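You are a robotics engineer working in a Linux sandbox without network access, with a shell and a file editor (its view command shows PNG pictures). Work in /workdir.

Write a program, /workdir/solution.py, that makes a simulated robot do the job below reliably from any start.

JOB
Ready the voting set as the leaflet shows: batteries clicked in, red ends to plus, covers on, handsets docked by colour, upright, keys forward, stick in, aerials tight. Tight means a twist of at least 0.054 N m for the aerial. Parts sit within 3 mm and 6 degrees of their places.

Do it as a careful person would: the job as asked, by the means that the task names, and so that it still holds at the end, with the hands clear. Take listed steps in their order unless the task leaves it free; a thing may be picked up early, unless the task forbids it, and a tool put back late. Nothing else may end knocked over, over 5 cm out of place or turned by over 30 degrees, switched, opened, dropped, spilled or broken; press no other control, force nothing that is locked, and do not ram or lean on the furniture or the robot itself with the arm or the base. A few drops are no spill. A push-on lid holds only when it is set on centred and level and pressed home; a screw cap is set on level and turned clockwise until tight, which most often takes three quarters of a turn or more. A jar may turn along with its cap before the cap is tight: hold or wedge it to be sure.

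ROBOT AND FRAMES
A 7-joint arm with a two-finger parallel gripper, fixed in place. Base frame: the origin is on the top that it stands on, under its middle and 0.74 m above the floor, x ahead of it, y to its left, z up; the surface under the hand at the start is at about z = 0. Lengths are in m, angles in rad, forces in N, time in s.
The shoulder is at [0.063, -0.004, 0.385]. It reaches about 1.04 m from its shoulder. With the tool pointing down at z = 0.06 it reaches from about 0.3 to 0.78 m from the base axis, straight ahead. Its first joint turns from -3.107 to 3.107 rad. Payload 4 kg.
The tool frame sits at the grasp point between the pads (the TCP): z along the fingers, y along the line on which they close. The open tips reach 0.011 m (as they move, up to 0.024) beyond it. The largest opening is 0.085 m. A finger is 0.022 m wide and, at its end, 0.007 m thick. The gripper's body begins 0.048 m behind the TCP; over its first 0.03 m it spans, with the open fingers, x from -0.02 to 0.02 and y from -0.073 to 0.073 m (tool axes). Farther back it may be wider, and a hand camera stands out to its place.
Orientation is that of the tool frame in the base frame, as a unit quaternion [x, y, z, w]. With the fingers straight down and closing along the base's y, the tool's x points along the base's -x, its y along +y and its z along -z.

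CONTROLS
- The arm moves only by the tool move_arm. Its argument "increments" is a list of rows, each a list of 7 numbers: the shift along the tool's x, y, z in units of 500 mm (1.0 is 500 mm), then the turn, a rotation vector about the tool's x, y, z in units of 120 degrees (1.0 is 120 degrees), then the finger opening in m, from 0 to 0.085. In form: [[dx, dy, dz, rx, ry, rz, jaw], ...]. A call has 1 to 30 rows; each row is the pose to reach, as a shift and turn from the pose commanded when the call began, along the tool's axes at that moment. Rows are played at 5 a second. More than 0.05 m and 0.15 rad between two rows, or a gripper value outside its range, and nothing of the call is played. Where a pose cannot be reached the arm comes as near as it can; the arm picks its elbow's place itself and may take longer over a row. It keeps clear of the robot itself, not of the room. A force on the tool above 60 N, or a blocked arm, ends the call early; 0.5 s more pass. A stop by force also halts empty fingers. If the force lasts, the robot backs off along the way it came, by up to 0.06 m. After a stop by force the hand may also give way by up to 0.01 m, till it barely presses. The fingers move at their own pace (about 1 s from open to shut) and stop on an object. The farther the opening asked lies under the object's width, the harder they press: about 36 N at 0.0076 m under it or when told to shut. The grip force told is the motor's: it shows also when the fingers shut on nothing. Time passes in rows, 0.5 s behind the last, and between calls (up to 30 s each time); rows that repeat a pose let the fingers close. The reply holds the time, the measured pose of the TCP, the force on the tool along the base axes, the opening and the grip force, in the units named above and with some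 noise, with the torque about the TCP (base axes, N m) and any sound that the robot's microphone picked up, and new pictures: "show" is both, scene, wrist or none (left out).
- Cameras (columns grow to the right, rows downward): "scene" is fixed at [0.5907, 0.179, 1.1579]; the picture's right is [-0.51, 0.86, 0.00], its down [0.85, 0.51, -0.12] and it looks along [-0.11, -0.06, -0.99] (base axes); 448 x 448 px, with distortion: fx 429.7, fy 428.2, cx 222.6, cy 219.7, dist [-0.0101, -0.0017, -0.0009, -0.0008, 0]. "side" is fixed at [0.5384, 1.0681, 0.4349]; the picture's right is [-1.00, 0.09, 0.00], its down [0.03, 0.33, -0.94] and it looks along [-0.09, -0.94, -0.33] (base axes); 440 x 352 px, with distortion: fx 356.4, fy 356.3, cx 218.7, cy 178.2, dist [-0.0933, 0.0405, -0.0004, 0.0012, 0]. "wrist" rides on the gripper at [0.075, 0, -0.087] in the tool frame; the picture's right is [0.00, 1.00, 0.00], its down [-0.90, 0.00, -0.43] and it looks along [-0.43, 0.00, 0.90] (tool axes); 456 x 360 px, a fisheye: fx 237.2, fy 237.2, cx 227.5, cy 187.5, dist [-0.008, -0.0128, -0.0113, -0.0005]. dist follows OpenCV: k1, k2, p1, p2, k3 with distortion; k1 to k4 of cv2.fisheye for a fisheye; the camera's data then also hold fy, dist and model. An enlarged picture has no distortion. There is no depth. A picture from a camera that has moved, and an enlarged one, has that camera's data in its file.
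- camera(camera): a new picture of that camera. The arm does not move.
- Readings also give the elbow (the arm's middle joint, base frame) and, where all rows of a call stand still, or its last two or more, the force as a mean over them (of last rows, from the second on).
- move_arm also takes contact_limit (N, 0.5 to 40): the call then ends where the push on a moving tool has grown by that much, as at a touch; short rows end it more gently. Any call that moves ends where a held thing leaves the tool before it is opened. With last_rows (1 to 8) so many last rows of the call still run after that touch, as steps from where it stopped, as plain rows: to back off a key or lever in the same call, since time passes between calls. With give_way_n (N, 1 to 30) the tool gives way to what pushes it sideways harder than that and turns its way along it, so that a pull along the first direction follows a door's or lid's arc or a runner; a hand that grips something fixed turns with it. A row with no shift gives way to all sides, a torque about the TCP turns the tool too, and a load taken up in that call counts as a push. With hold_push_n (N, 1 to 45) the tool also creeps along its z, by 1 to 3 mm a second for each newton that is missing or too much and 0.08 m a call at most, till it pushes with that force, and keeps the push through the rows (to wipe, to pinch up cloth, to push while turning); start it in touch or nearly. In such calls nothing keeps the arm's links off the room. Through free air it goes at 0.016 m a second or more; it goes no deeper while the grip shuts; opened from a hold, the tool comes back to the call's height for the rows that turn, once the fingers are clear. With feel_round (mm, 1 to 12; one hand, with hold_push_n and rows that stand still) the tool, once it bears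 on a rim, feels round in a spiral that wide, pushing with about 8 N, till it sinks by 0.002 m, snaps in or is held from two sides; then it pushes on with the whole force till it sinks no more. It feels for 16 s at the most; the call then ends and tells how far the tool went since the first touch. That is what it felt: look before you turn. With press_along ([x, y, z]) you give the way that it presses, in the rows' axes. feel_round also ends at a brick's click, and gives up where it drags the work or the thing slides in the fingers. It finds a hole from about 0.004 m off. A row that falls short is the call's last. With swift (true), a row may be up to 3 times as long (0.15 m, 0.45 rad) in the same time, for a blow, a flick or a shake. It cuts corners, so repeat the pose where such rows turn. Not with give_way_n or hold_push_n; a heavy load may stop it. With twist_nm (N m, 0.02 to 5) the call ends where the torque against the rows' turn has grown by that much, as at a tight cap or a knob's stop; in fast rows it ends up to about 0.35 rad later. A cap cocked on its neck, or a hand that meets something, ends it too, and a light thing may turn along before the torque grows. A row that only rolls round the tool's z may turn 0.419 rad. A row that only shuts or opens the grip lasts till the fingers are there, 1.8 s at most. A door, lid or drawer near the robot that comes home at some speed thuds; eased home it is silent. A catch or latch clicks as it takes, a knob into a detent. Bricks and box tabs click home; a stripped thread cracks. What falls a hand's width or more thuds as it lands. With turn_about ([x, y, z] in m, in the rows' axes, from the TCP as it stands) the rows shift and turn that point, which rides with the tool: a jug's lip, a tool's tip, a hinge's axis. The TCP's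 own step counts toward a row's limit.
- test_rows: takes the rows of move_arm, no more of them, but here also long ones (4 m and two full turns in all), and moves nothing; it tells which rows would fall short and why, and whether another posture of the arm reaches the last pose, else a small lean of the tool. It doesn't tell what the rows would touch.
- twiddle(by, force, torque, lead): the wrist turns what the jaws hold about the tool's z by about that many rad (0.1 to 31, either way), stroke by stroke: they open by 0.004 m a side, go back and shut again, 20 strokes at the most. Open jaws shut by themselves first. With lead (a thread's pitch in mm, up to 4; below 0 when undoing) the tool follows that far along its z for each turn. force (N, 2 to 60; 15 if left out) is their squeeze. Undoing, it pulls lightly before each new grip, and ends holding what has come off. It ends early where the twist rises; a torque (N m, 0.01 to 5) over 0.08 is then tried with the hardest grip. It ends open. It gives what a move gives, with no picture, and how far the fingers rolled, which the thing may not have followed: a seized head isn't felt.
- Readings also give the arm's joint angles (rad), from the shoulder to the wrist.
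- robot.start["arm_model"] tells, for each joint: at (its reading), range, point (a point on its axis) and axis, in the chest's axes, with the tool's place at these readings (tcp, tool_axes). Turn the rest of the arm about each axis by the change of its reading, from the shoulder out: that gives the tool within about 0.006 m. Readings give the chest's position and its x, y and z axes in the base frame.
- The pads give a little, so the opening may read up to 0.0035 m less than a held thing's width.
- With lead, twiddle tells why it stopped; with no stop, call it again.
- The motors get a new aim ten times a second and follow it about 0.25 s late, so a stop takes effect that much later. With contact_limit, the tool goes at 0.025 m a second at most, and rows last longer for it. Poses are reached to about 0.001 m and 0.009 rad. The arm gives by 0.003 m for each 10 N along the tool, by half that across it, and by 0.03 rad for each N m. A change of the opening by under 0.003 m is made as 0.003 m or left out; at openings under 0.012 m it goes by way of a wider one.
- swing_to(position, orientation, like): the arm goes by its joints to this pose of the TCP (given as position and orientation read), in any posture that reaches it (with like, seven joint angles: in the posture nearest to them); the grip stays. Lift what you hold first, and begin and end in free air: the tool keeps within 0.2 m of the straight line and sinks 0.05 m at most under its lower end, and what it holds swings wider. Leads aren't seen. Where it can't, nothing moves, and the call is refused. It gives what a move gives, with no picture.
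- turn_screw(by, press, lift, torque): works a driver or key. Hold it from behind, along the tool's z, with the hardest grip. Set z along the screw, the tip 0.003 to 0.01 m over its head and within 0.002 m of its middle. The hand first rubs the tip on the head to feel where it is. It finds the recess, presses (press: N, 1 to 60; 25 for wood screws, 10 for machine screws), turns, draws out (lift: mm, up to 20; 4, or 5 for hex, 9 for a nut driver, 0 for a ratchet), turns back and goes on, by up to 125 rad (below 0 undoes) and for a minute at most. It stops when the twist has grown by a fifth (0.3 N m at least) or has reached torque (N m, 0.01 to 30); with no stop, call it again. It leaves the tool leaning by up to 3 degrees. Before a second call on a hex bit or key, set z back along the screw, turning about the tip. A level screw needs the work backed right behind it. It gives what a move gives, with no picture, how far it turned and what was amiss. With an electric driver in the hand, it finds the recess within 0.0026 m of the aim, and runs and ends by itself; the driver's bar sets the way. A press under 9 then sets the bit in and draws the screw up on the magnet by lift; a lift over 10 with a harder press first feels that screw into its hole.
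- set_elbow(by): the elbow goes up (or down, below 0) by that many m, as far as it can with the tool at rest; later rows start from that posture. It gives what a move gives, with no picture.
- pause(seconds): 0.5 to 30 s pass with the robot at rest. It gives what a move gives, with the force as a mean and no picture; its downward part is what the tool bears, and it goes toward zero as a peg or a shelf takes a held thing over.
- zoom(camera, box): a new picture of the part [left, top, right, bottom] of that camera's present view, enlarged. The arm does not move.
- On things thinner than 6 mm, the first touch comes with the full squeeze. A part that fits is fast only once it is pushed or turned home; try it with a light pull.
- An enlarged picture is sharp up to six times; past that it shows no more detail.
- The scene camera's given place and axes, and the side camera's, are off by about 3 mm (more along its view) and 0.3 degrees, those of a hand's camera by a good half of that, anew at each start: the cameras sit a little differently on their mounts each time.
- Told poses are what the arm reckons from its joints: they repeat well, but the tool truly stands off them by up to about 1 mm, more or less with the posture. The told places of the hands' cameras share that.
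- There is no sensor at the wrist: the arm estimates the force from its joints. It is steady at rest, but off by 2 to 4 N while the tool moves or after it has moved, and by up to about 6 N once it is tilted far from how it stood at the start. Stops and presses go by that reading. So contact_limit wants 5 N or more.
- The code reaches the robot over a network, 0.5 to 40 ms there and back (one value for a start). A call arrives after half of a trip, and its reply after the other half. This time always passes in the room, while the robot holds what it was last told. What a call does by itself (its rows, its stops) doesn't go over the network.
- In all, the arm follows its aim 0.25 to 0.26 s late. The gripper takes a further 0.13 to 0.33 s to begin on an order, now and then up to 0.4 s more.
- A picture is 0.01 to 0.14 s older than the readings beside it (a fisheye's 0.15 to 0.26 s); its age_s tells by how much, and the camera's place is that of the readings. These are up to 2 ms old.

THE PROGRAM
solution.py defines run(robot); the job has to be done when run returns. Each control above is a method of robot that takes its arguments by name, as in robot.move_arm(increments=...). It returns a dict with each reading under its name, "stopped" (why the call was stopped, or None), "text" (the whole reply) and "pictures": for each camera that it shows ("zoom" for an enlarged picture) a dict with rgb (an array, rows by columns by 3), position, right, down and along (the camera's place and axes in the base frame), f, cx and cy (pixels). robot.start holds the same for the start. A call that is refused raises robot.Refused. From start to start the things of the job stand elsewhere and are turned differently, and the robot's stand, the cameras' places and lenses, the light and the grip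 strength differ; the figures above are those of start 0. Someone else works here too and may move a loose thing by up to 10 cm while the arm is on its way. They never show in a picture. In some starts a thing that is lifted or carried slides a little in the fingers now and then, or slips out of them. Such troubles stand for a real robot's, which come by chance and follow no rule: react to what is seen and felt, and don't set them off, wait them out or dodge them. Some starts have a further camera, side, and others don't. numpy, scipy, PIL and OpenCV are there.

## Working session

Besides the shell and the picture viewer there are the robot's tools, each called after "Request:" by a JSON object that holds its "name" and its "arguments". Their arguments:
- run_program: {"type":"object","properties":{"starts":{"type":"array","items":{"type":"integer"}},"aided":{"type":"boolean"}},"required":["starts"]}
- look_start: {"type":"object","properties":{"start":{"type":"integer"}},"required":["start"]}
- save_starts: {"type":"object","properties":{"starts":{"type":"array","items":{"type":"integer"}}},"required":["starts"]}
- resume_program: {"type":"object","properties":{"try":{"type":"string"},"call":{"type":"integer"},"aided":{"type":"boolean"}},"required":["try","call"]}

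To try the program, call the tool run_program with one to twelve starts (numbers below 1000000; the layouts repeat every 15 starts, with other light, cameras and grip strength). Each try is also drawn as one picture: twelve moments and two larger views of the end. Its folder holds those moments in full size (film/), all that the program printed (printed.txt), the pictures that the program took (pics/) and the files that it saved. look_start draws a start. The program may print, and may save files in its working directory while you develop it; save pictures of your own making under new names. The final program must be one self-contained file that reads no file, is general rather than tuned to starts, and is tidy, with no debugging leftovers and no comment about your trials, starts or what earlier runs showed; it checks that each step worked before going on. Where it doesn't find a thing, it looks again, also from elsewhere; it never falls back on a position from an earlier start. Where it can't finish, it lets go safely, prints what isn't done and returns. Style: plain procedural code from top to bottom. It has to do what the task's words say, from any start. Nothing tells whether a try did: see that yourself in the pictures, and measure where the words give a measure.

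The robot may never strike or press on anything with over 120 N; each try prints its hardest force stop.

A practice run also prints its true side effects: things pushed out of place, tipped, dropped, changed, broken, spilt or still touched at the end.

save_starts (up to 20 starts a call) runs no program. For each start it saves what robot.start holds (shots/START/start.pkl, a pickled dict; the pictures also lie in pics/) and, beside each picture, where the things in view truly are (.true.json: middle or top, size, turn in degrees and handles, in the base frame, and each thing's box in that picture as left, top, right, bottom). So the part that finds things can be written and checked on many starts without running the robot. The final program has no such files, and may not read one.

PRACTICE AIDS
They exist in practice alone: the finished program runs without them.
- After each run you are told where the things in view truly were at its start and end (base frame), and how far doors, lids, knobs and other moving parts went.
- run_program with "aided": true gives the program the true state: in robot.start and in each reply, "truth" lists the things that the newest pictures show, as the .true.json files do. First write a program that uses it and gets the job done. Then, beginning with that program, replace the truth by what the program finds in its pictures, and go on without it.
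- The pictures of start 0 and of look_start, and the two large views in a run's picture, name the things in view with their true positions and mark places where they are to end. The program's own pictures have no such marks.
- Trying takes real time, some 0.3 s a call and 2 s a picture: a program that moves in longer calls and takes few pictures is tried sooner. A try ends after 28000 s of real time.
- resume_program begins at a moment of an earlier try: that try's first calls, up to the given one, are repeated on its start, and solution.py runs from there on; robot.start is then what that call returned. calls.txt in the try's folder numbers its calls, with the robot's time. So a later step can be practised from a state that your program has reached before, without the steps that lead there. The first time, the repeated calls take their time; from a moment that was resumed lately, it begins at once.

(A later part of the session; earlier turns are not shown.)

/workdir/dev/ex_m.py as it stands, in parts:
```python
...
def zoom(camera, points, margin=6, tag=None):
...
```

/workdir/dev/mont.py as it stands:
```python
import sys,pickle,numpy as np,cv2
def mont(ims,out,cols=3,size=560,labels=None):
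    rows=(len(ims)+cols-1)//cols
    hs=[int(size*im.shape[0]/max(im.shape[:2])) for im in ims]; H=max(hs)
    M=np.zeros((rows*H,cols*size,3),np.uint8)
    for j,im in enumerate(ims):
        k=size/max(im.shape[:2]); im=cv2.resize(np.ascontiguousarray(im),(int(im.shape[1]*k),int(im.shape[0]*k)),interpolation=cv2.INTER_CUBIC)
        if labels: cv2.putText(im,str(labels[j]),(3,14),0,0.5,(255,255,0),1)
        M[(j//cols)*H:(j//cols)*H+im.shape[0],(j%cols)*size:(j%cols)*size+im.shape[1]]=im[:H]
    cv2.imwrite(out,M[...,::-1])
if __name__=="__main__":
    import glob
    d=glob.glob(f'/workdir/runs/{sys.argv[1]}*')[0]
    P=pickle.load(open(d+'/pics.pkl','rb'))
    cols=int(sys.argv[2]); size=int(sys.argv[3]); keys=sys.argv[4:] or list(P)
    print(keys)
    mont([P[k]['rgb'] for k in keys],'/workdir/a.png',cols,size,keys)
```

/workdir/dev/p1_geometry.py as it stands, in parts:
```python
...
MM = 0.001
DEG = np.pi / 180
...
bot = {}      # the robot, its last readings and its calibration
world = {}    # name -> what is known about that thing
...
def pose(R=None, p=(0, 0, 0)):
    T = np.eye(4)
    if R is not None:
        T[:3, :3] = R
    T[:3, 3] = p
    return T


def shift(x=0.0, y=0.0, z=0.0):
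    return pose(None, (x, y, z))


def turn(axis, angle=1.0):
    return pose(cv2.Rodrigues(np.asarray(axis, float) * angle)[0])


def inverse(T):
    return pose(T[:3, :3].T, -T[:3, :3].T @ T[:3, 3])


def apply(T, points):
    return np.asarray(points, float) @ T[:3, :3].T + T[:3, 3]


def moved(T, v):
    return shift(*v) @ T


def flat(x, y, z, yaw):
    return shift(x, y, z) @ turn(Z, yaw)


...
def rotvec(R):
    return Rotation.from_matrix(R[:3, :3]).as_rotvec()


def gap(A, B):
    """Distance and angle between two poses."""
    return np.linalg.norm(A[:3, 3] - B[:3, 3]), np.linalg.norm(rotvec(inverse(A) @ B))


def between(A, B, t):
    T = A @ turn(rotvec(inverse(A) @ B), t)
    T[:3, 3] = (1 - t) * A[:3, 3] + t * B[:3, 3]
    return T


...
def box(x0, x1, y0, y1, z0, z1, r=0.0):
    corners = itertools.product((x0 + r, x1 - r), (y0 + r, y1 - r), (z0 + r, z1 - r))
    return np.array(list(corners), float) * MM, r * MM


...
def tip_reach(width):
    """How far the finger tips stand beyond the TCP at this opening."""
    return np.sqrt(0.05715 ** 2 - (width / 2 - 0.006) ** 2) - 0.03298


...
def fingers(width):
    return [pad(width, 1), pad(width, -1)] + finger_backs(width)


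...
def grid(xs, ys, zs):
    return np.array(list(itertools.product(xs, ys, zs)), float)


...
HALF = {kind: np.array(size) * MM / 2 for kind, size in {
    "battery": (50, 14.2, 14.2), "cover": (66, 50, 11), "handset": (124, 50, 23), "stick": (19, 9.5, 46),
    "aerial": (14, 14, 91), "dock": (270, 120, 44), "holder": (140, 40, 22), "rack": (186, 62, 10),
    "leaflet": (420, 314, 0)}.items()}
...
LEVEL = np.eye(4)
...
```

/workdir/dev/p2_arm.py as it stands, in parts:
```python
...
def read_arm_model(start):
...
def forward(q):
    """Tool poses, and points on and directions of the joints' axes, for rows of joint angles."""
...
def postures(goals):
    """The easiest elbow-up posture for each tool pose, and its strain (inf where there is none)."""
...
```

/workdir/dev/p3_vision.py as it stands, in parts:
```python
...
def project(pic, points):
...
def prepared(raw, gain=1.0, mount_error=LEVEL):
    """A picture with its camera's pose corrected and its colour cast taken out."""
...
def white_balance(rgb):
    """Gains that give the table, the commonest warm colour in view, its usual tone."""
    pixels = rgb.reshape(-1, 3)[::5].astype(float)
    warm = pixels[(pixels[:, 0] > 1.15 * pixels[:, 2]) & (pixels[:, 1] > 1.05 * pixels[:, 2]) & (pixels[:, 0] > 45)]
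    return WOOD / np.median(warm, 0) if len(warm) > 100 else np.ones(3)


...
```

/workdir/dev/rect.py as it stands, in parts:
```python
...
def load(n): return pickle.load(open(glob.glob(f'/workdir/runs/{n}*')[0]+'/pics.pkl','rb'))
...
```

View /workdir/a.png

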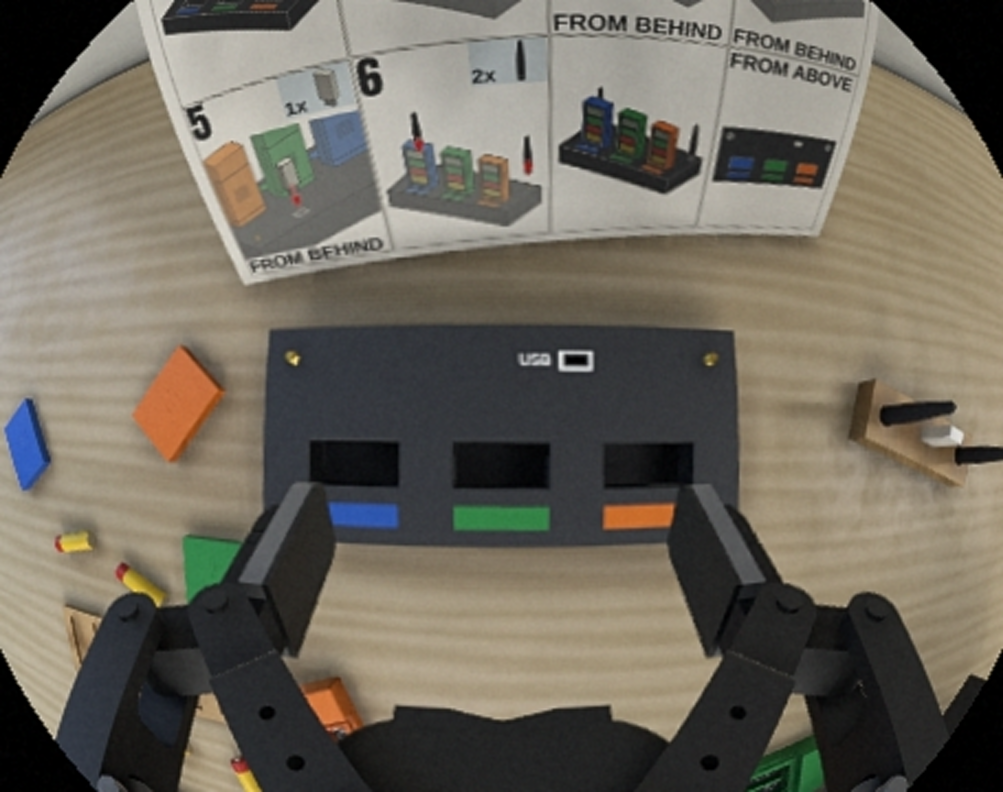

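```bash
cd /workdir; rm -f a.png; ls runs/002_start2/ runs/005_start9 runs/005_start2; python3 - <<'E'
import sys; sys.path.insert(0,'dev')
import cv2,glob
from mont import mont
ims=[cv2.imread(f)[...,::-1] for f in sorted(glob.glob('runs/002_start2/pics/*zoom.png'))]
mont(ims,'a.png',3,440,list(range(len(ims))))
E
```

```text
runs/002_start2/:
calls.txt
film
film.png
pics
printed.txt
solution.py

runs/005_start2:
calls.txt
film
film.png
log.txt
pics
pics.pkl
printed.txt
solution.py

runs/005_start9:
calls.txt
film
film.png
log.txt
pics
pics.pkl
printed.txt
solution.py
```

View /workdir/a.png

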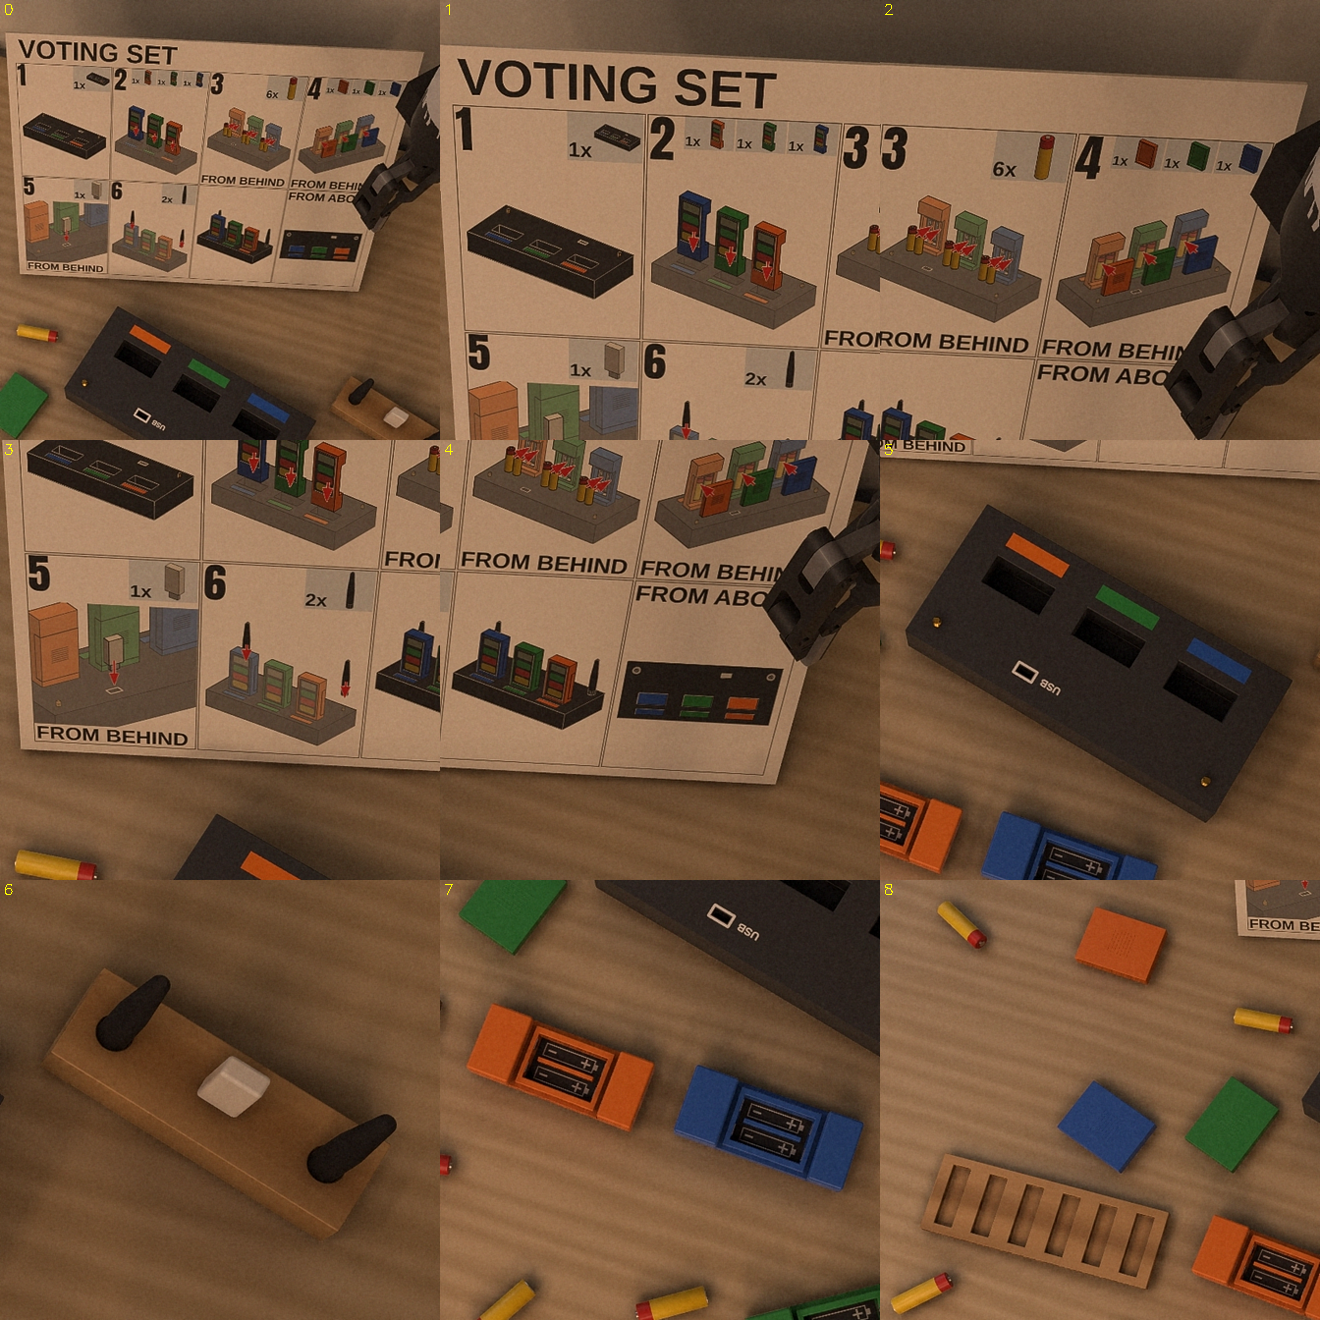

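```bash
cd /workdir; rm -f a.png; python3 - <<'E'
import sys; sys.path.insert(0,'dev')
import cv2,glob,pickle,numpy as np
from mont import mont
fs=sorted(glob.glob('runs/002_start2/pics/*zoom.png'))
ims=[cv2.imread(f)[...,::-1] for f in fs]
def st(im):
    im=im.astype(float); g=im.mean(2); lo,hi=np.percentile(g,[5,98]); return np.clip((im-lo*0.8)/(hi*1.3-lo*0.8)*255,0,255).astype(np.uint8)
out=[st(ims[8][15:125,190:300]),st(ims[3][150:310,20:180]),st(ims[2][190:330,180:350])]
for r in glob.glob('runs/*/pics.pkl'):
    P=pickle.load(open(r,'rb')); print(r,list(P))
mont(out,'a.png',3,440)
E
```

```text
runs/008_start8/pics.pkl ['cal', 'H', 'side0', 'held']
runs/016_start8/pics.pkl ['cal', 'H', 'side0', 'held', 'held2', 'side1', 'U', 'held3', 'dock', 'above', 'side2']
runs/011_start8/pics.pkl ['cal', 'holder0', 'holder1', 'holder2', 'S', 'held', 'sside', 'dock', 'above', 'in', 'in2', 'A', 'aheld', 'aside', 'dock2', 'aabove', 'adown', 'tw0', 'tw1', 'tw2', 'tw3']
runs/015_start8/pics.pkl ['cal', 'S', 'held0', 'held', 'dock', '5', 'in2']
runs/005_start9/pics.pkl ['f0.085', 'f0.05', 'side0.05', 'f0.014', 'f0.0', 'side0.0', 'front0.0', 'front0.05', 'front0.085', 'dock0', 'dock1', 'dock2', 'dock3', 'hs0', 'hs1', 'hs2', 'cv0', 'cv1', 'bt0', 'bt1', 'truth']
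runs/007_start8/pics.pkl ['cal', 'H', 'C', 'held', 'under', 'above', 'down', 'released', 'side', 'pressed', 'side2']
runs/014_start8/pics.pkl ['cal', 'stick0', 'stick1', 'port0', 'port1', 'leaf', 'leaf0', 'leaf1', 'leaf2', 'leaf3']
runs/005_start8/pics.pkl ['f0.085', 'f0.05', 'side0.05', 'f0.014', 'f0.0', 'side0.0', 'front0.0', 'front0.05', 'front0.085', 'dock0', 'dock1', 'dock2', 'dock3', 'hs0', 'hs1', 'hs2', 'cv0', 'cv1', 'bt0', 'bt1', 'truth']
runs/013_start8/pics.pkl ['cal', 'stick0']
runs/004_start8/pics.pkl ['hs_a_full', 'hs_a', 'hs_b_full', 'hs_b', 'grip_side', 'hs_c_full', 'hs_c', 'grip_side2', 'cv_a_full', 'cv_a', 'dock_a_full', 'dock_a', 'dock_b_full', 'dock_b', 'stick_a_full', 'stick_a']
runs/006_start8/pics.pkl ['cal', 'H0', 'B0', 'held0', 'above0', 'down0', 'released0', 'side0', 'pressed0', 'H1', 'B1', 'held1', 'above1', 'down1', 'released1', 'side1', 'pressed1']
runs/012_start8/pics.pkl ['in2']
runs/017_start8/pics.pkl []
runs/005_start2/pics.pkl ['f0.085', 'f0.05', 'side0.05', 'f0.014', 'f0.0', 'side0.0', 'front0.0', 'front0.05', 'front0.085', 'dock0', 'dock1', 'dock2', 'dock3', 'hs0', 'hs1', 'hs2', 'cv0', 'cv1', 'bt0', 'bt1', 'truth']
```

View /workdir/a.png

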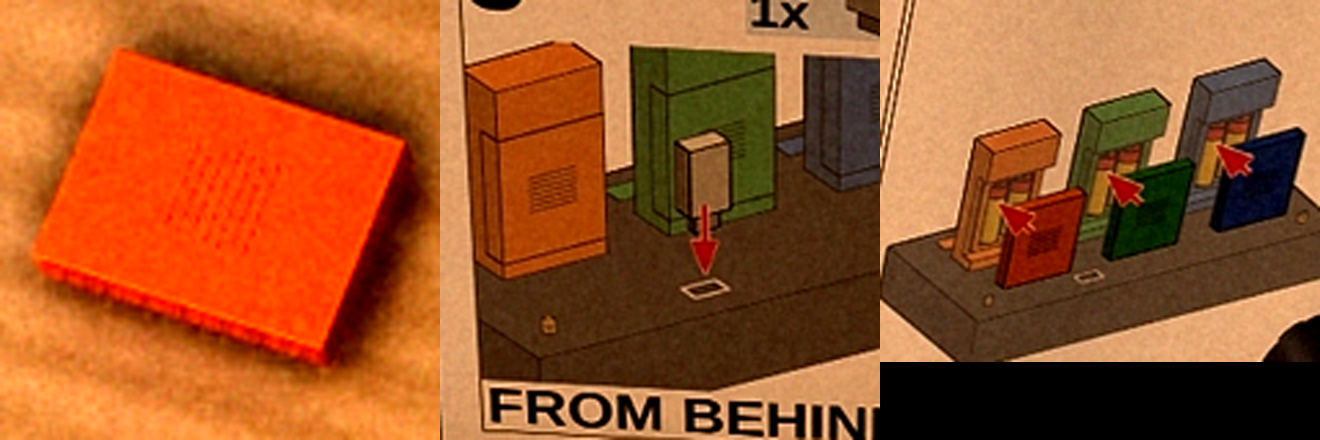

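```bash
cd /workdir/dev; rm -f ../a.png; python3 - <<'E'
import pickle,glob
from mont import mont
P=pickle.load(open('../runs/005_start8/pics.pkl','rb'))
ks=['side0.05','side0.0','front0.0','front0.085']
print({k:v for k,v in P['side0.05'].items() if k!='rgb'})
mont([P[k]['rgb'] for k in ks],'../a.png',2,600,ks)
E
cat ex_base.py | head -40
```

```text
{'position': array([0.8038, 0.9743, 0.4606]), 'right': array([-0.9408,  0.339 ,  0.    ]), 'down': array([ 0.1219,  0.3383, -0.9331]), 'along': array([-0.3163, -0.8779, -0.3596]), 'f': 1162.7, 'cx': 138.2, 'cy': 155.7, 'age_s': 0.061, 'tool': (array([0.5007, 0.2996, 0.0903]), array([[ 1.        ,  0.        ,  0.        ],
       [ 0.        , -0.999992  , -0.00399998],
       [ 0.        ,  0.00399998, -0.999992  ]])), 'box': [188, 128, 302, 241], 'w': 0.0504}
import numpy as np, cv2, pickle, time
from scipy.spatial.transform import Rotation as Rot
S = {}
def unit(v):
    v = np.asarray(v, float); return v / np.linalg.norm(v)
def keep(r):
    if r.get("position") is not None:
        S["p"] = np.array(r["position"], float); S["R"] = Rot.from_quat(r["orientation"]).as_matrix()
        S["q"] = np.array(r["joint angles"]); S["F"] = np.array(r["force"]); S["w"] = r["width"]; S["last"] = r
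    return r
def tool(yaw, tilt=0.0, roll=0.0):
    """tool x (camera side) along yaw; tilt>0 swings the fingers toward the camera side"""
    c, s = np.cos(yaw), np.sin(yaw)
    R = np.array([[c, s, 0], [s, -c, 0], [0, 0, -1.0]])
    return R @ Rot.from_euler("YX", [tilt, roll]).as_matrix()
def rows_to(p, R, jaw, step=0.04, turn=0.12):
    d = S["R"].T @ (np.asarray(p) - S["p"]); w = Rot.from_matrix(S["R"].T @ R).as_rotvec()
    n = int(max(1, np.ceil(np.linalg.norm(d) / step), np.ceil(np.linalg.norm(w) / turn)))
    return [list(d * k / n / 0.5) + list(w * k / n / np.radians(120)) + [jaw] for k in range(1, n + 1)]
def go(p, R=None, jaw=None, step=0.04, turn=0.12, hold=0, **kw):
    R = S["R"] if R is None else R
    S["jaw"] = S["jaw"] if jaw is None else jaw
    while True:
        rows = rows_to(p, R, S["jaw"], step, turn)
        if len(rows) + hold <= 30: break
        r = keep(S["robot"].move_arm(increments=[[float(x) for x in w] for w in rows[:25]], **kw))
        if r["stopped"]: return r
    return keep(S["robot"].move_arm(increments=[[float(x) for x in w] for w in rows + rows[-1:] * hold], **kw))
def grip(jaw, n=1, **kw):
    S["jaw"] = jaw
    return keep(S["robot"].move_arm(increments=[[0, 0, 0, 0, 0, 0, jaw]] * n, **kw))
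def swing(p, R, like=None):
    if like is None:
        a = np.arctan2(p[1], p[0] - 0.06); y = np.arctan2(R[1, 0], R[0, 0])
        like = [a, 0.5, 0, 1.6, 0, 1.0, float(((y - a) * -1 + np.pi) % (2 * np.pi) - np.pi) * -1]
    return keep(S["robot"].swing_to(position=[float(x) for x in p], orientation=[float(x) for x in Rot.from_matrix(R).as_quat()], like=[float(x) for x in like]))
def project(pic, P):
    P = np.atleast_2d(P) - pic["position"]
    x, y, z = P @ pic["right"], P @ pic["down"], P @ pic["along"]
    d = pic.get("dist")
```

View /workdir/a.png

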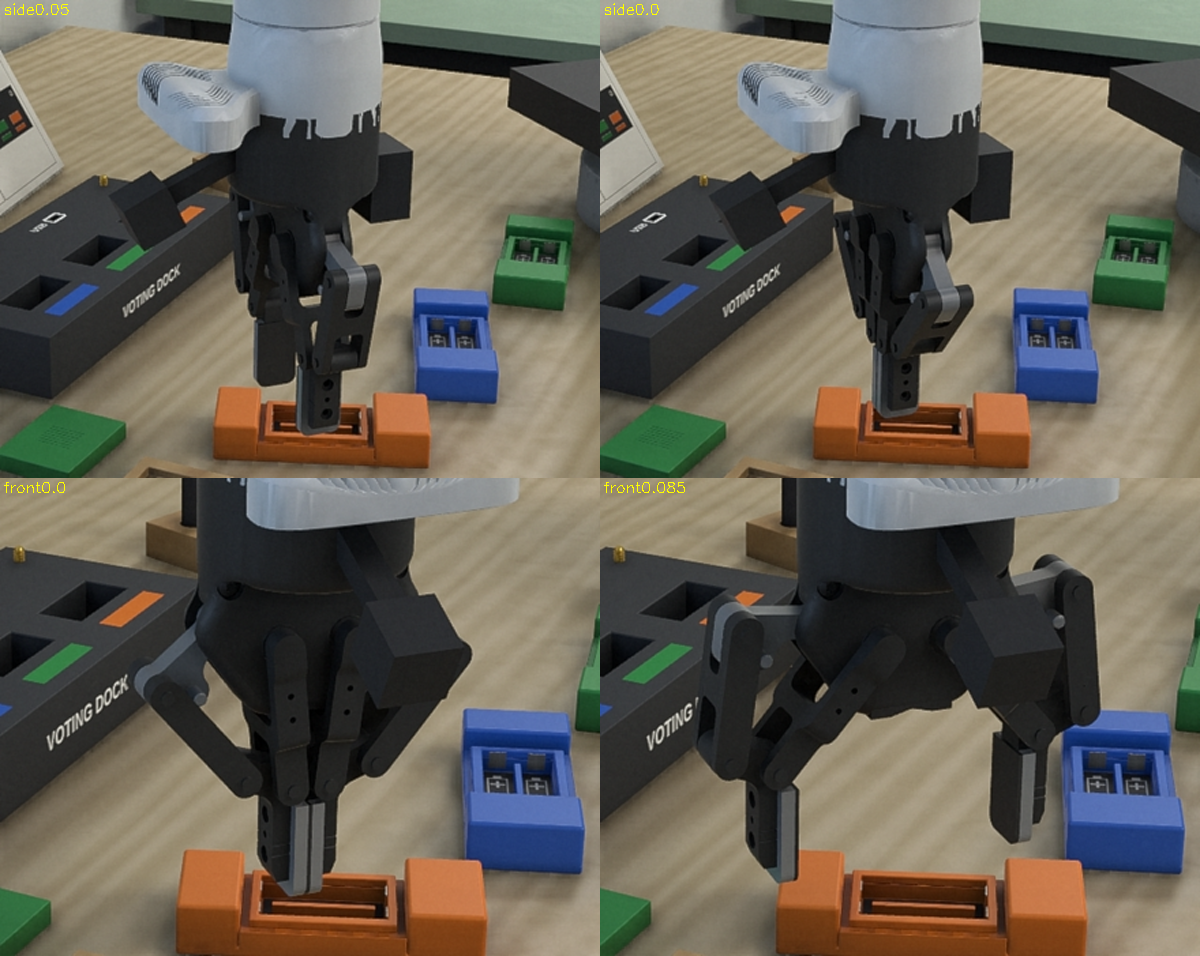

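```bash
cd /workdir/dev; cat ex3.py ex4.py; cat ../runs/006_start8/log.txt | cut -c1-220 | head -50
```

```text
def run(robot):
    begin(robot)
    try: trial()
    finally: dump()
def trial():
    swing(hand_down([0.35, 0.38, 0.12], 0.8)); grip(0.085, 3); calibrate()
    H = tpose(truth("orange voting handset")[0], 0.0115)
    bs = sorted(truth("battery"), key=lambda t: np.hypot(t["centre"][0] - 0.45, t["centre"][1] - 0.3))
    for n, side in enumerate((1, -1)):
        Hl = hand_down([*H[:2, 3], 0.075], facing(H)); up(); grip(0.085); go(moved(Hl, (0, 0, 0.04))); go(Hl, hold=2)
        H = measure([(HANDSET, "orange")], H, ON_TABLE, f"H{n}")
        B = tpose(bs[n]); yaw = facing(B)
        go(hand_down([*B[:2, 3], 0.07], yaw), hold=2, jaw=0.06)
        B = measure([(BATTERY, "battery")], B, ON_TABLE, f"B{n}")
        G = hand_down([*B[:2, 3], B[2, 3] - 0.0025 + tip_reach(0.014)], facing(B))
        go(moved(G, (0, 0, 0.015)), jaw=0.03); settle(G); say("at battery")
        grip(0.008); grip(0.008, 2); say("gripped"); held = inverse(bot["tool"]) @ B
        up(0.07); grip(0.008, 2); say("lifted")
        held = measure([(BATTERY, "battery")], bot["tool"] @ held, [0.002, 0.0002, 0.002, 0, 0.1, 0.01], f"held{n}", bot["tool"] @ held, True)
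        log("held", show(held))
        goal = H @ shift(0.003, side * 0.009, 0.012) @ inverse(held)
        go(moved(goal, (0, 0, 0.03))); settle(goal); say("above")
        zoom("wrist", points_of(HANDSET, H), 5, f"above{n}")
        for k in range(12):
            r = down(0.001, 5, 0.001); say(" step")
            if r["stopped"] or r["force"][2] > 8: break
        zoom("wrist", points_of(HANDSET[3:], H), 5, f"down{n}")
        grip(0.02); say("open"); T = bot["tool"].copy(); up(0.075); grip(0.085); grip(0.085, 2)
        zoom("wrist", points_of(HANDSET[3:], H), 5, f"released{n}")
        zoom("side", points_of(HANDSET, H), 5, f"side{n}")
        grip(0.0); go(moved(T, (0, 0, 0.01))); r = down(0.02, 5); say("touch")
        for k in range(16):
            r = go(moved(bot["tool"], (0, 0, -0.001)), hold=1); say(" press")
            if r["stopped"] or r["force"][2] > 35: break
        up(0.075); grip(0.085); grip(0.085, 2)
        zoom("wrist", points_of(HANDSET[3:], H), 5, f"pressed{n}")
def run(robot):
    begin(robot)
    try: trial()
    finally: dump()
def trial():
    up(); swing(hand_down([0.35, 0.38, 0.12], 0.8)); grip(0.085, 3); calibrate()
    H = tpose(truth("orange voting handset")[0], 0.0115)
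    Hl = hand_down([*H[:2, 3], 0.075], facing(H)); up(); grip(0.085); go(moved(Hl, (0, 0, 0.04))); go(Hl, hold=2)
    H = measure([(HANDSET, "orange")], H, ON_TABLE, "H")
    B = tpose(truth("orange battery cover")[0], 0.0055); up()
    go(hand_down([*B[:2, 3], 0.12], facing(B))); go(hand_down([*B[:2, 3], 0.07], facing(B)), hold=2)
    B = measure([(COVER, "orange")], B, ON_TABLE, "C")
    G = hand_down([*B[:2, 3], 0.003 + tip_reach(0.05)], facing(B))
    go(moved(G, (0, 0, 0.015)), jaw=0.07); settle(G, 10); say("at cover")
    grip(0.046); grip(0.046, 2); say("gripped"); held = inverse(bot["tool"]) @ B
    up(0.07); grip(0.046, 2); say("lifted")
    held = measure([(COVER, "orange")], bot["tool"] @ held, [0.002, 0.0005, 0.002, 0.01, 0.1, 0.01], "held", bot["tool"] @ held, True)
    log("held", show(held))
    T = bot["tool"].copy(); up(0.15); go(hand_down([0.5, 0.3, 0.15], 1.57, 1.2), hold=2); zoom("side", points_of(COVER, bot["tool"] @ held), 5, "under")
    goals = [H @ shift(0.003, 0, 0.016) @ turn(Z, a) @ inverse(held) for a in (0, np.pi)]
    goal = min(goals, key=lambda g: abs(wrapped(yaw_of(g) - facing(H))))
    go(moved(goal, (0, 0, 0.08))); go(moved(goal, (0, 0, 0.03))); settle(goal, 10); say("above")
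    zoom("wrist", points_of(HANDSET, H), 5, "above")
    for k in range(26):
        r = go(moved(bot["tool"], (0, 0, -0.001))); say(" step")
        if r["stopped"] or r["force"][2] > 25: break
    zoom("wrist", points_of(HANDSET, H), 5, "down")
    grip(0.07); say("open"); T = bot["tool"].copy(); up(0.075); grip(0.085); grip(0.085, 2)
    zoom("wrist", points_of(HANDSET, H), 5, "released")
    zoom("side", points_of(HANDSET, H), 5, "side")
    grip(0.0); go(moved(T, (0, 0, 0.02))); r = down(0.02, 5); say("touch")
    r = grip(0.0, 15, hold_push_n=20); say("push")
    up(0.075); grip(0.085); grip(0.085, 2)
    zoom("wrist", points_of(HANDSET, H), 5, "pressed")
    zoom("side", points_of(HANDSET, H), 5, "side2")
cal [[0.9999998668645258, 0.000503102551799601, 0.00011475088633420068, -0.00027204706840568024], [-0.0005030963003315155, 1.0000337219618203, -5.4502808339089994e-05, 0.00036531476096420684], [-0.0001147782912161067, 5.
  fit H0 [-0.34, -0.79, -0.48, -0.0, -0.0, 0.22] 0.99
  fit B0 [0.63, 0.74, -0.16, -0.0, -0.0, -0.06] 0.81
   settle 2 [ 1.05 10.8 ]
at battery t 19.9 [481.0, 320.8, 28.3] F [-0.3, -0.8, -0.1] M [0.13, -0.14, -0.16] w 0.0304 0.0  
gripped t 22.3 [481.1, 320.8, 28.3] F [-0.4, -0.8, 0.0] M [0.14, -0.16, -0.17] w 0.0141 35.9  
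lifted t 24.1 [481.0, 320.5, 69.9] F [-0.4, -0.3, -0.7] M [-0.19, -0.17, -0.19] w 0.0141 36.1  
  fit held0 [-1.08, -0.24, -0.88, -0.0, -0.74, -0.04] 0.86
held [-0.2, 0.04, 22.38, -179.63, -0.05, 0.6]
   settle 2 [0.63 7.18]
above t 29.1 [458.0, 235.9, 45.6] F [-0.3, -0.8, -1.8] M [0.13, -0.13, -0.09] w 0.0141 35.5  
 step t 30.0 [458.3, 235.7, 44.6] F [-0.4, -0.5, -1.6] M [0.11, -0.18, -0.14] w 0.0141 36.0  
 step t 30.9 [458.1, 235.8, 43.6] F [-0.3, -0.4, -1.5] M [0.05, -0.19, -0.12] w 0.0141 35.7  
 step t 31.9 [457.9, 235.7, 42.3] F [-0.1, 0.1, -1.1] M [-0.05, -0.19, -0.18] w 0.0141 36.0  
 step t 32.8 [457.9, 235.7, 42.4] F [-0.2, 0.1, -1.1] M [-0.04, -0.21, -0.18] w 0.0141 36.0  
 step t 33.7 [458.0, 235.8, 41.4] F [-0.6, 0.4, -1.0] M [-0.1, -0.28, -0.19] w 0.0141 36.1  
 step t 34.6 [458.1, 235.9, 40.3] F [-0.5, 0.6, -1.0] M [-0.1, -0.28, -0.23] w 0.0141 36.4  
 step t 35.4 [458.3, 236.0, 40.1] F [-0.6, 0.5, 1.2] M [-0.11, -0.33, -0.21] w 0.0141 36.3  
 step t 36.1 [458.3, 236.0, 40.1] F [-0.7, 1.0, 3.4] M [-0.07, -0.34, -0.19] w 0.0141 36.5  
 step t 37.0 [458.3, 236.0, 40.1] F [-1.3, 0.6, 5.7] M [-0.04, -0.34, -0.2] w 0.0141 35.9  
 step t 38.0 [458.3, 236.0, 40.0] F [-1.9, 0.3, 7.9] M [-0.04, -0.34, -0.2] w 0.0141 36.2  
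 step t 38.9 [458.3, 235.9, 40.0] F [-2.4, -0.2, 10.0] M [-0.04, -0.33, -0.2] w 0.0141 35.9  
open t 40.5 [458.0, 235.9, 40.0] F [-0.8, 0.7, -0.8] M [-0.15, -0.31, -0.22] w 0.02 0.1  
touch t 48.1 [457.0, 236.0, 47.6] F [-0.2, 0.3, -0.9] M [-0.12, -0.2, -0.04] w 0.0 35.0 stopped in row 4: the force on the tool changed by as much as was asked; the commanded pose now lies on the row's line, as far along
 press t 49.0 [457.3, 236.2, 47.1] F [-0.1, 0.0, 0.0] M [-0.12, -0.2, -0.03] w 0.0 35.5  
 press t 50.0 [457.3, 236.3, 46.8] F [-0.6, -0.3, 1.7] M [-0.15, -0.21, -0.04] w 0.0 34.0  
 press t 50.9 [457.3, 236.3, 46.7] F [-1.2, -0.6, 3.8] M [-0.15, -0.19, -0.05] w 0.0 33.9  
 press t 51.8 [457.4, 236.5, 46.6] F [-1.6, -0.9, 5.8] M [-0.14, -0.18, -0.04] w 0.0 33.1  
 press t 52.8 [457.6, 237.0, 45.1] F [-0.8, -0.2, 3.8] M [-0.08, -0.13, -0.11] w 0.0 33.5  
 press t 53.7 [457.6, 236.8, 42.8] F [-0.3, -0.1, 3.0] M [-0.09, -0.11, -0.11] w 0.0 34.0  ['heard: snap']
 press t 54.6 [457.7, 236.8, 42.8] F [-1.2, -1.0, 4.4] M [-0.11, -0.1, -0.11] w 0.0 34.2  
 press t 55.5 [457.7, 236.8, 42.7] F [-1.1, -0.2, 6.0] M [-0.1, -0.1, -0.14] w 0.0 33.8  
 press t 56.5 [457.8, 236.9, 42.3] F [-1.3, -0.4, 7.4] M [-0.06, -0.1, -0.13] w 0.0 34.1  
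 press t 57.4 [457.8, 237.0, 42.3] F [-2.1, -0.9, 10.5] M [-0.09, -0.09, -0.14] w 0.0 34.5  
 press t 58.3 [457.9, 237.1, 42.3] F [-2.7, -1.1, 12.6] M [-0.12, -0.08, -0.15] w 0.0 34.2  
 press t 59.2 [457.9, 237.1, 42.3] F [-3.3, -1.5, 14.7] M [-0.12, -0.07, -0.13] w 0.0 33.9  
 press t 60.2 [457.7, 237.2, 42.3] F [-3.8, -1.9, 16.8] M [-0.12, -0.04, -0.15] w 0.0 34.1  
 press t 61.1 [457.8, 237.3, 42.3] F [-3.6, -1.8, 16.7] M [-0.13, -0.05, -0.14] w 0.0 33.8  
 press t 62.0 [457.9, 237.4, 42.3] F [-4.3, -2.2, 18.9] M [-0.14, -0.04, -0.13] w 0.0 34.0  
 press t 63.0 [457.9, 237.5, 42.3] F [-4.9, -2.6, 21.1] M [-0.15, -0.03, -0.15] w 0.0 34.0  
  fit H1 [0.22, 1.03, 0.24, 0.0, -0.0, 0.15] 0.99
  fit B1 [0.43, -0.16, -0.11, -0.0, -0.0, -0.08] 0.84
   settle 2 [0.66 7.08]
at battery t 79.8 [539.7, 369.8, 28.5] F [0.5, -0.6, 0.0] M [-0.16, -0.14, -0.25] w 0.0299 0.0  
gripped t 82.6 [539.7, 369.8, 28.4] F [0.3, -0.6, 0.1] M [-0.15, -0.15, -0.25] w 0.0141 37.4  
lifted t 84.4 [539.1, 369.6, 69.2] F [-1.3, -0.4, -1.8] M [0.01, -0.27, -0.15] w 0.0141 36.8  
  fit held1 [-0.99, 0.65, -1.11, -0.01, -0.56, 0.47] 0.82
held [-1.48, 0.2, 22.45, -179.75, 0.46, 0.32]
   settle 2 [0.94 8.6 ]
above t 91.9 [452.4, 219.7, 46.6] F [-0.2, -0.5, 0.0] M [0.06, -0.2, -0.05] w 0.0141 37.2  
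```

```bash
cd /workdir/dev; cat > p4_space.py <<'E'


# ---------------------------------------------------------------- room to move

SHEET = shift(0, 0.0785, 0.137) @ turn(X, 59.5 * DEG)
STAND = [(shift(0.0175, 0.0415, 0.0825), (0.104, 0.173, 0.018)), (shift(0.06, 0, 0.25), (0.05, 0.05, 0.17)),
         (shift(-0.05, 0.17, 0.4), (0.025, 0.025, 0.3))]
STAND += [(flat(0, 0, 0.03, k * 45 * DEG), (0.111, 0.046, 0.035)) for k in range(4)]


def obstacles(skip=()):
    """Boxes, as pose and half size, round the robot's stand, the things and the wall behind the leaflet."""
    boxes = list(STAND)
    for name, thing in world.items():
        if name in skip or thing["pose"] is None:
            continue
        if name == "leaflet":
            boxes += [(thing["pose"] @ SHEET @ shift(z=-0.03), (0.215, 0.162, 0.035)),
                      (thing["pose"] @ shift(0, 0.39, 0.7), (1.5, 0.2, 0.7))]
        else:
            boxes.append((thing["pose"], HALF[thing["kind"]]))
    return boxes


def hand_balls(width):
    """Balls (x, y, z, radius) that fill the hand and wrist, in the tool frame."""
    tip, y = tip_reach(width) / MM, width / 2 / MM
    balls = [(0, s, -68, 22) for s in (-18, 0, 18)] + [(62, s, -160, 26) for s in (-28, 0, 28)]
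    balls += [(0, 0, -108, 41), (0, 0, -135, 44), (81, 0, -100, 26), (55, 0, -118, 15), (-48, 0, -105, 26)]
    balls += [(0, 0, z, 52) for z in (-165, -205, -245, -285)]
    for side in (1, -1):
        balls += [(x, side * (y + 3.3), tip - z, 3.5) for x in (-7.5, 0, 7.5) for z in (3.5, 10, 18, 30)]
        balls += [(x, side * (y + 8.5), tip - z, 5) for x in (-3.5, 3.5) for z in (7, 16, 28)]
        knuckle, root = np.array([y + 19, tip - 48]), np.array([47 + y / 3, -85])
        for s, z in (knuckle - [12, -2], knuckle, (knuckle + root) / 2, root):
            balls += [(x, side * s, z, 11) for x in (-8, 8)]
    return np.array(balls) * MM


def thing_balls(kind, T=LEVEL):
    r = min(0.005, HALF[kind].min())
    spans = [np.linspace(r - half, half - r, int(np.ceil((half - r) / 0.007)) + 1) for half in HALF[kind]]
    centres = apply(T, grid(*spans))
    return np.column_stack([centres, np.full(len(centres), r)])


def distance(centres, radii, boxes):
    """For each row of balls, how near it comes to a box."""
    nearest = np.full(len(centres), 1.0)
    for T, half in boxes:
        d = np.abs((centres - T[:3, 3]) @ T[:3, :3]) - half
        d = np.linalg.norm(np.maximum(d, 0), axis=2) + np.minimum(d.max(2), 0) - radii
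        nearest = np.minimum(nearest, d.min(1))
    return nearest


def carried(tools, balls):
    tools = np.reshape(tools, (-1, 4, 4))
    return np.einsum("nij,mj->nmi", tools[:, :3, :3], balls[:, :3]) + tools[:, None, :3, 3]


def room(tools, balls, boxes):
    return distance(carried(tools, balls), balls[:, 3], boxes)


def height(tools, balls):
    return (carried(tools, balls)[..., 2] - balls[:, 3]).min(1)


def arm_room(q, boxes):
    """How near the forearm comes to a box."""
    points = forward(q)[1]
    share = np.linspace(0, 1, 9)[:, None]
    return distance(points[:, None, 3] * (1 - share) + points[:, None, 5] * share, 0.06, boxes)


def load_balls():
    """The hand as it is now, with what it holds."""
    balls = hand_balls(max(bot["width"], bot["jaw"]))
    return np.vstack([balls, thing_balls(world[bot["holds"]]["kind"], bot["held"])]) if bot["holds"] else balls


def clear_way(q0, q1):
    """Postures through which the arm gets from q0 to q1, raised at the shoulder as far as needed."""
    balls, boxes = load_balls(), obstacles([bot["holds"]])
    shoulder = np.eye(7)[1]
    best, most = None, -1.0
    for lift, ramp in [(0, 0.5)] + list(itertools.product((0.1, 0.2, 0.35, 0.55, 0.8, 1.1), (0.2, 0))):
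        stops = [q0, q0 + ramp * (q1 - q0) - lift * shoulder, q1 - ramp * (q1 - q0) - lift * shoulder, q1]
        stops = stops if lift else [q0, q1]
        q = np.vstack([np.linspace(a, b, int(np.abs((b - a) * [4, 4, 3, 3, 2, 2, 1]).max() / 0.1) + 2)
                       for a, b in zip(stops, stops[1:])])
        tools = forward(q)[0]
        free = np.min([room(tools, balls, boxes), height(tools, balls), arm_room(q, boxes)], 0)
        travelled = np.cumsum(np.r_[0, np.linalg.norm(np.diff(tools[:, :3, 3], axis=0), axis=1)])
        wanted = np.min([free[0] + travelled / 8, free[-1] + (travelled[-1] - travelled) / 8], 0)
        spare = (free - np.minimum(0.8 * wanted, 0.025) + 0.001).min()
        if spare > 0:
            return stops[1:]
        if spare > most and free.min() > 0.003:
            best, most = stops[1:], spare
    return best


# ---------------------------------------------------------------- moving

def trouble(why):
    raise RuntimeError(why)


def note(reply, still=False):
    """Keeps the readings of a reply."""
    bot.update(tool=pose(Rotation.from_quat(reply["orientation"]).as_matrix(), reply["position"]),
               joints=np.array(reply["joint angles"]), width=reply["width"], force=np.array(reply["force"]),
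               stopped=reply["stopped"], still=still)
    bot["snaps"] += any(word in line for line in reply["text"].splitlines() if line.startswith("heard")
                        for word in ("snap", "click"))
    if bot["holds"]:
        world[bot["holds"]]["pose"] = bot["tool"] @ bot["held"]
    return reply


def check_hold():
    """Raises trouble if what was held has left the fingers."""
    name = bot["holds"]
    if name and bot["width"] < bot["held width"] - 0.003:
        world[name].update(pose=None, last=world[name]["pose"], fell=True)
        bot["holds"] = None
        trouble(f"the {name} slipped out of the fingers")


def play(steps, **options):
    """Plays steps in the tool frame as rows; tells whether they were stopped."""
    rows = [[float(v) for v in (*step[:3, 3] / 0.5, *rotvec(step) / (120 * DEG), bot["jaw"])] for step in steps]
    note(bot["robot"].move_arm(increments=rows, **options))
    if bot["stopped"] and bot["holds"]:
        stopped = bot["stopped"]
        note(bot["robot"].pause(seconds=1.0), still=True)
        bot["stopped"] = stopped
    check_hold()
    return bool(bot["stopped"])


def glide(goal, stride=0.03, **options):
    """Moves the tool in a straight line; tells whether it was stopped on the way."""
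    while True:
        step = inverse(bot["tool"]) @ goal
        length, angle = gap(LEVEL, step)
        count = int(max(1, np.ceil(length / stride), np.ceil(angle / 0.12)))
        stopped = play([between(LEVEL, step, k / count) for k in range(1, min(count, 30) + 1)], **options)
        if stopped or count <= 30:
            return stopped


def nudge(v, **options):
    return glide(moved(bot["tool"], v), **options)


def approach(goal):
    """Goes slowly to a pose that should be free, and backs off if it is not."""
    start = bot["tool"]
    if glide(goal, stride=0.005, contact_limit=8):
        glide(start)
        trouble("the hand met something on its way")


def settle(goal, point=(0, 0, 0)):
    """Brings a point of the tool frame as near to its goal as steps of 1 mm and half a degree allow."""
    for _ in range(4):
        error = inverse(bot["tool"]) @ goal
        options = []
        for extra in grid((0, -1, 1), (0, -1, 1), (0,)):
            angles = (np.round(rotvec(error) / (0.5 * DEG) * 0.85) + extra) * 0.5 * DEG
            way = apply(error, point) - apply(turn(angles), point)
            step = np.round(way / MM * 0.9) * MM
            cost = np.hypot(np.linalg.norm((way - step)[:2]), 0.025 * np.linalg.norm(angles - rotvec(error)))
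            options.append((cost + 0.00005 * (step.any() or angles.any()), step, angles))
        _, step, angles = min(options, key=lambda option: option[0])
        if not step.any() and not angles.any():
            return
        play([shift(*step) @ turn(angles)] * 2)


def set_jaw(width):
    if abs(width - bot["jaw"]) > 0.002:
        bot["jaw"] = float(np.clip(width, 0, 0.085))
        play([LEVEL])


def rest():
    if not bot["still"]:
        note(bot["robot"].pause(seconds=0.5), still=True)
        check_hold()


def travel(goal, q=None):
    """Swings the arm to a pose in free air, round what is in the way."""
    if q is None:
        (q,), (cost,) = postures([goal])
        if cost == np.inf:
            trouble("a place is out of reach")
    stops = clear_way(bot["joints"], q)
    if stops is None:
        trouble("there is no clear way for the arm")
    for stop in stops:
        parts = int(np.abs((stop - bot["joints"]) * [1, 1, 0.7, 0.7, 0.5, 0.5, 0]).max() / 0.9) + 1
        for like in np.linspace(bot["joints"], stop, parts + 1)[1:]:
            T = goal if np.allclose(like, q) else forward(like[None])[0][0]
            note(bot["robot"].swing_to(position=T[:3, 3].tolist(), like=like.tolist(),
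                                       orientation=Rotation.from_matrix(T[:3, :3]).as_quat().tolist()))
            if bot["stopped"]:
                rest()
                trouble("the arm was stopped in a swing")
            check_hold()
E
cat > t12.py <<'E'
import pickle,glob,sys,json,os,time
for f in ['p1_geometry.py','p2_arm.py','p3_vision.py','p4_space.py']: exec(open('/workdir/dev/'+f).read())
from mont import mont
ims=[]
for s in sys.argv[1:]:
    st=pickle.load(open(f'../shots/{s}/start.pkl','rb')); read_arm_model(st)
    pic=prepared(st['pictures']['scene']); im=cv2.resize(pic['rgb'],None,fx=2,fy=2,interpolation=cv2.INTER_CUBIC)
    im=np.clip(im*white_balance(pic['rgb']),0,255).astype(np.uint8)
    for T,h in STAND:
        P=apply(T,grid((-1,1),(-1,1),(-1,1))*h); uv=project(pic,P)*2+0.5
        cv2.polylines(im,[cv2.convexHull(uv.astype(np.int32))],True,(255,0,0),1)
    ims.append(im)
mont(ims,'../a.png',5,380,sys.argv[1:])
E
rm -f ../a.png; python3 t12.py 0 1 2 3 4 5 6 7 8 9 10 11 12 13 14
```

```text
(no output)
```

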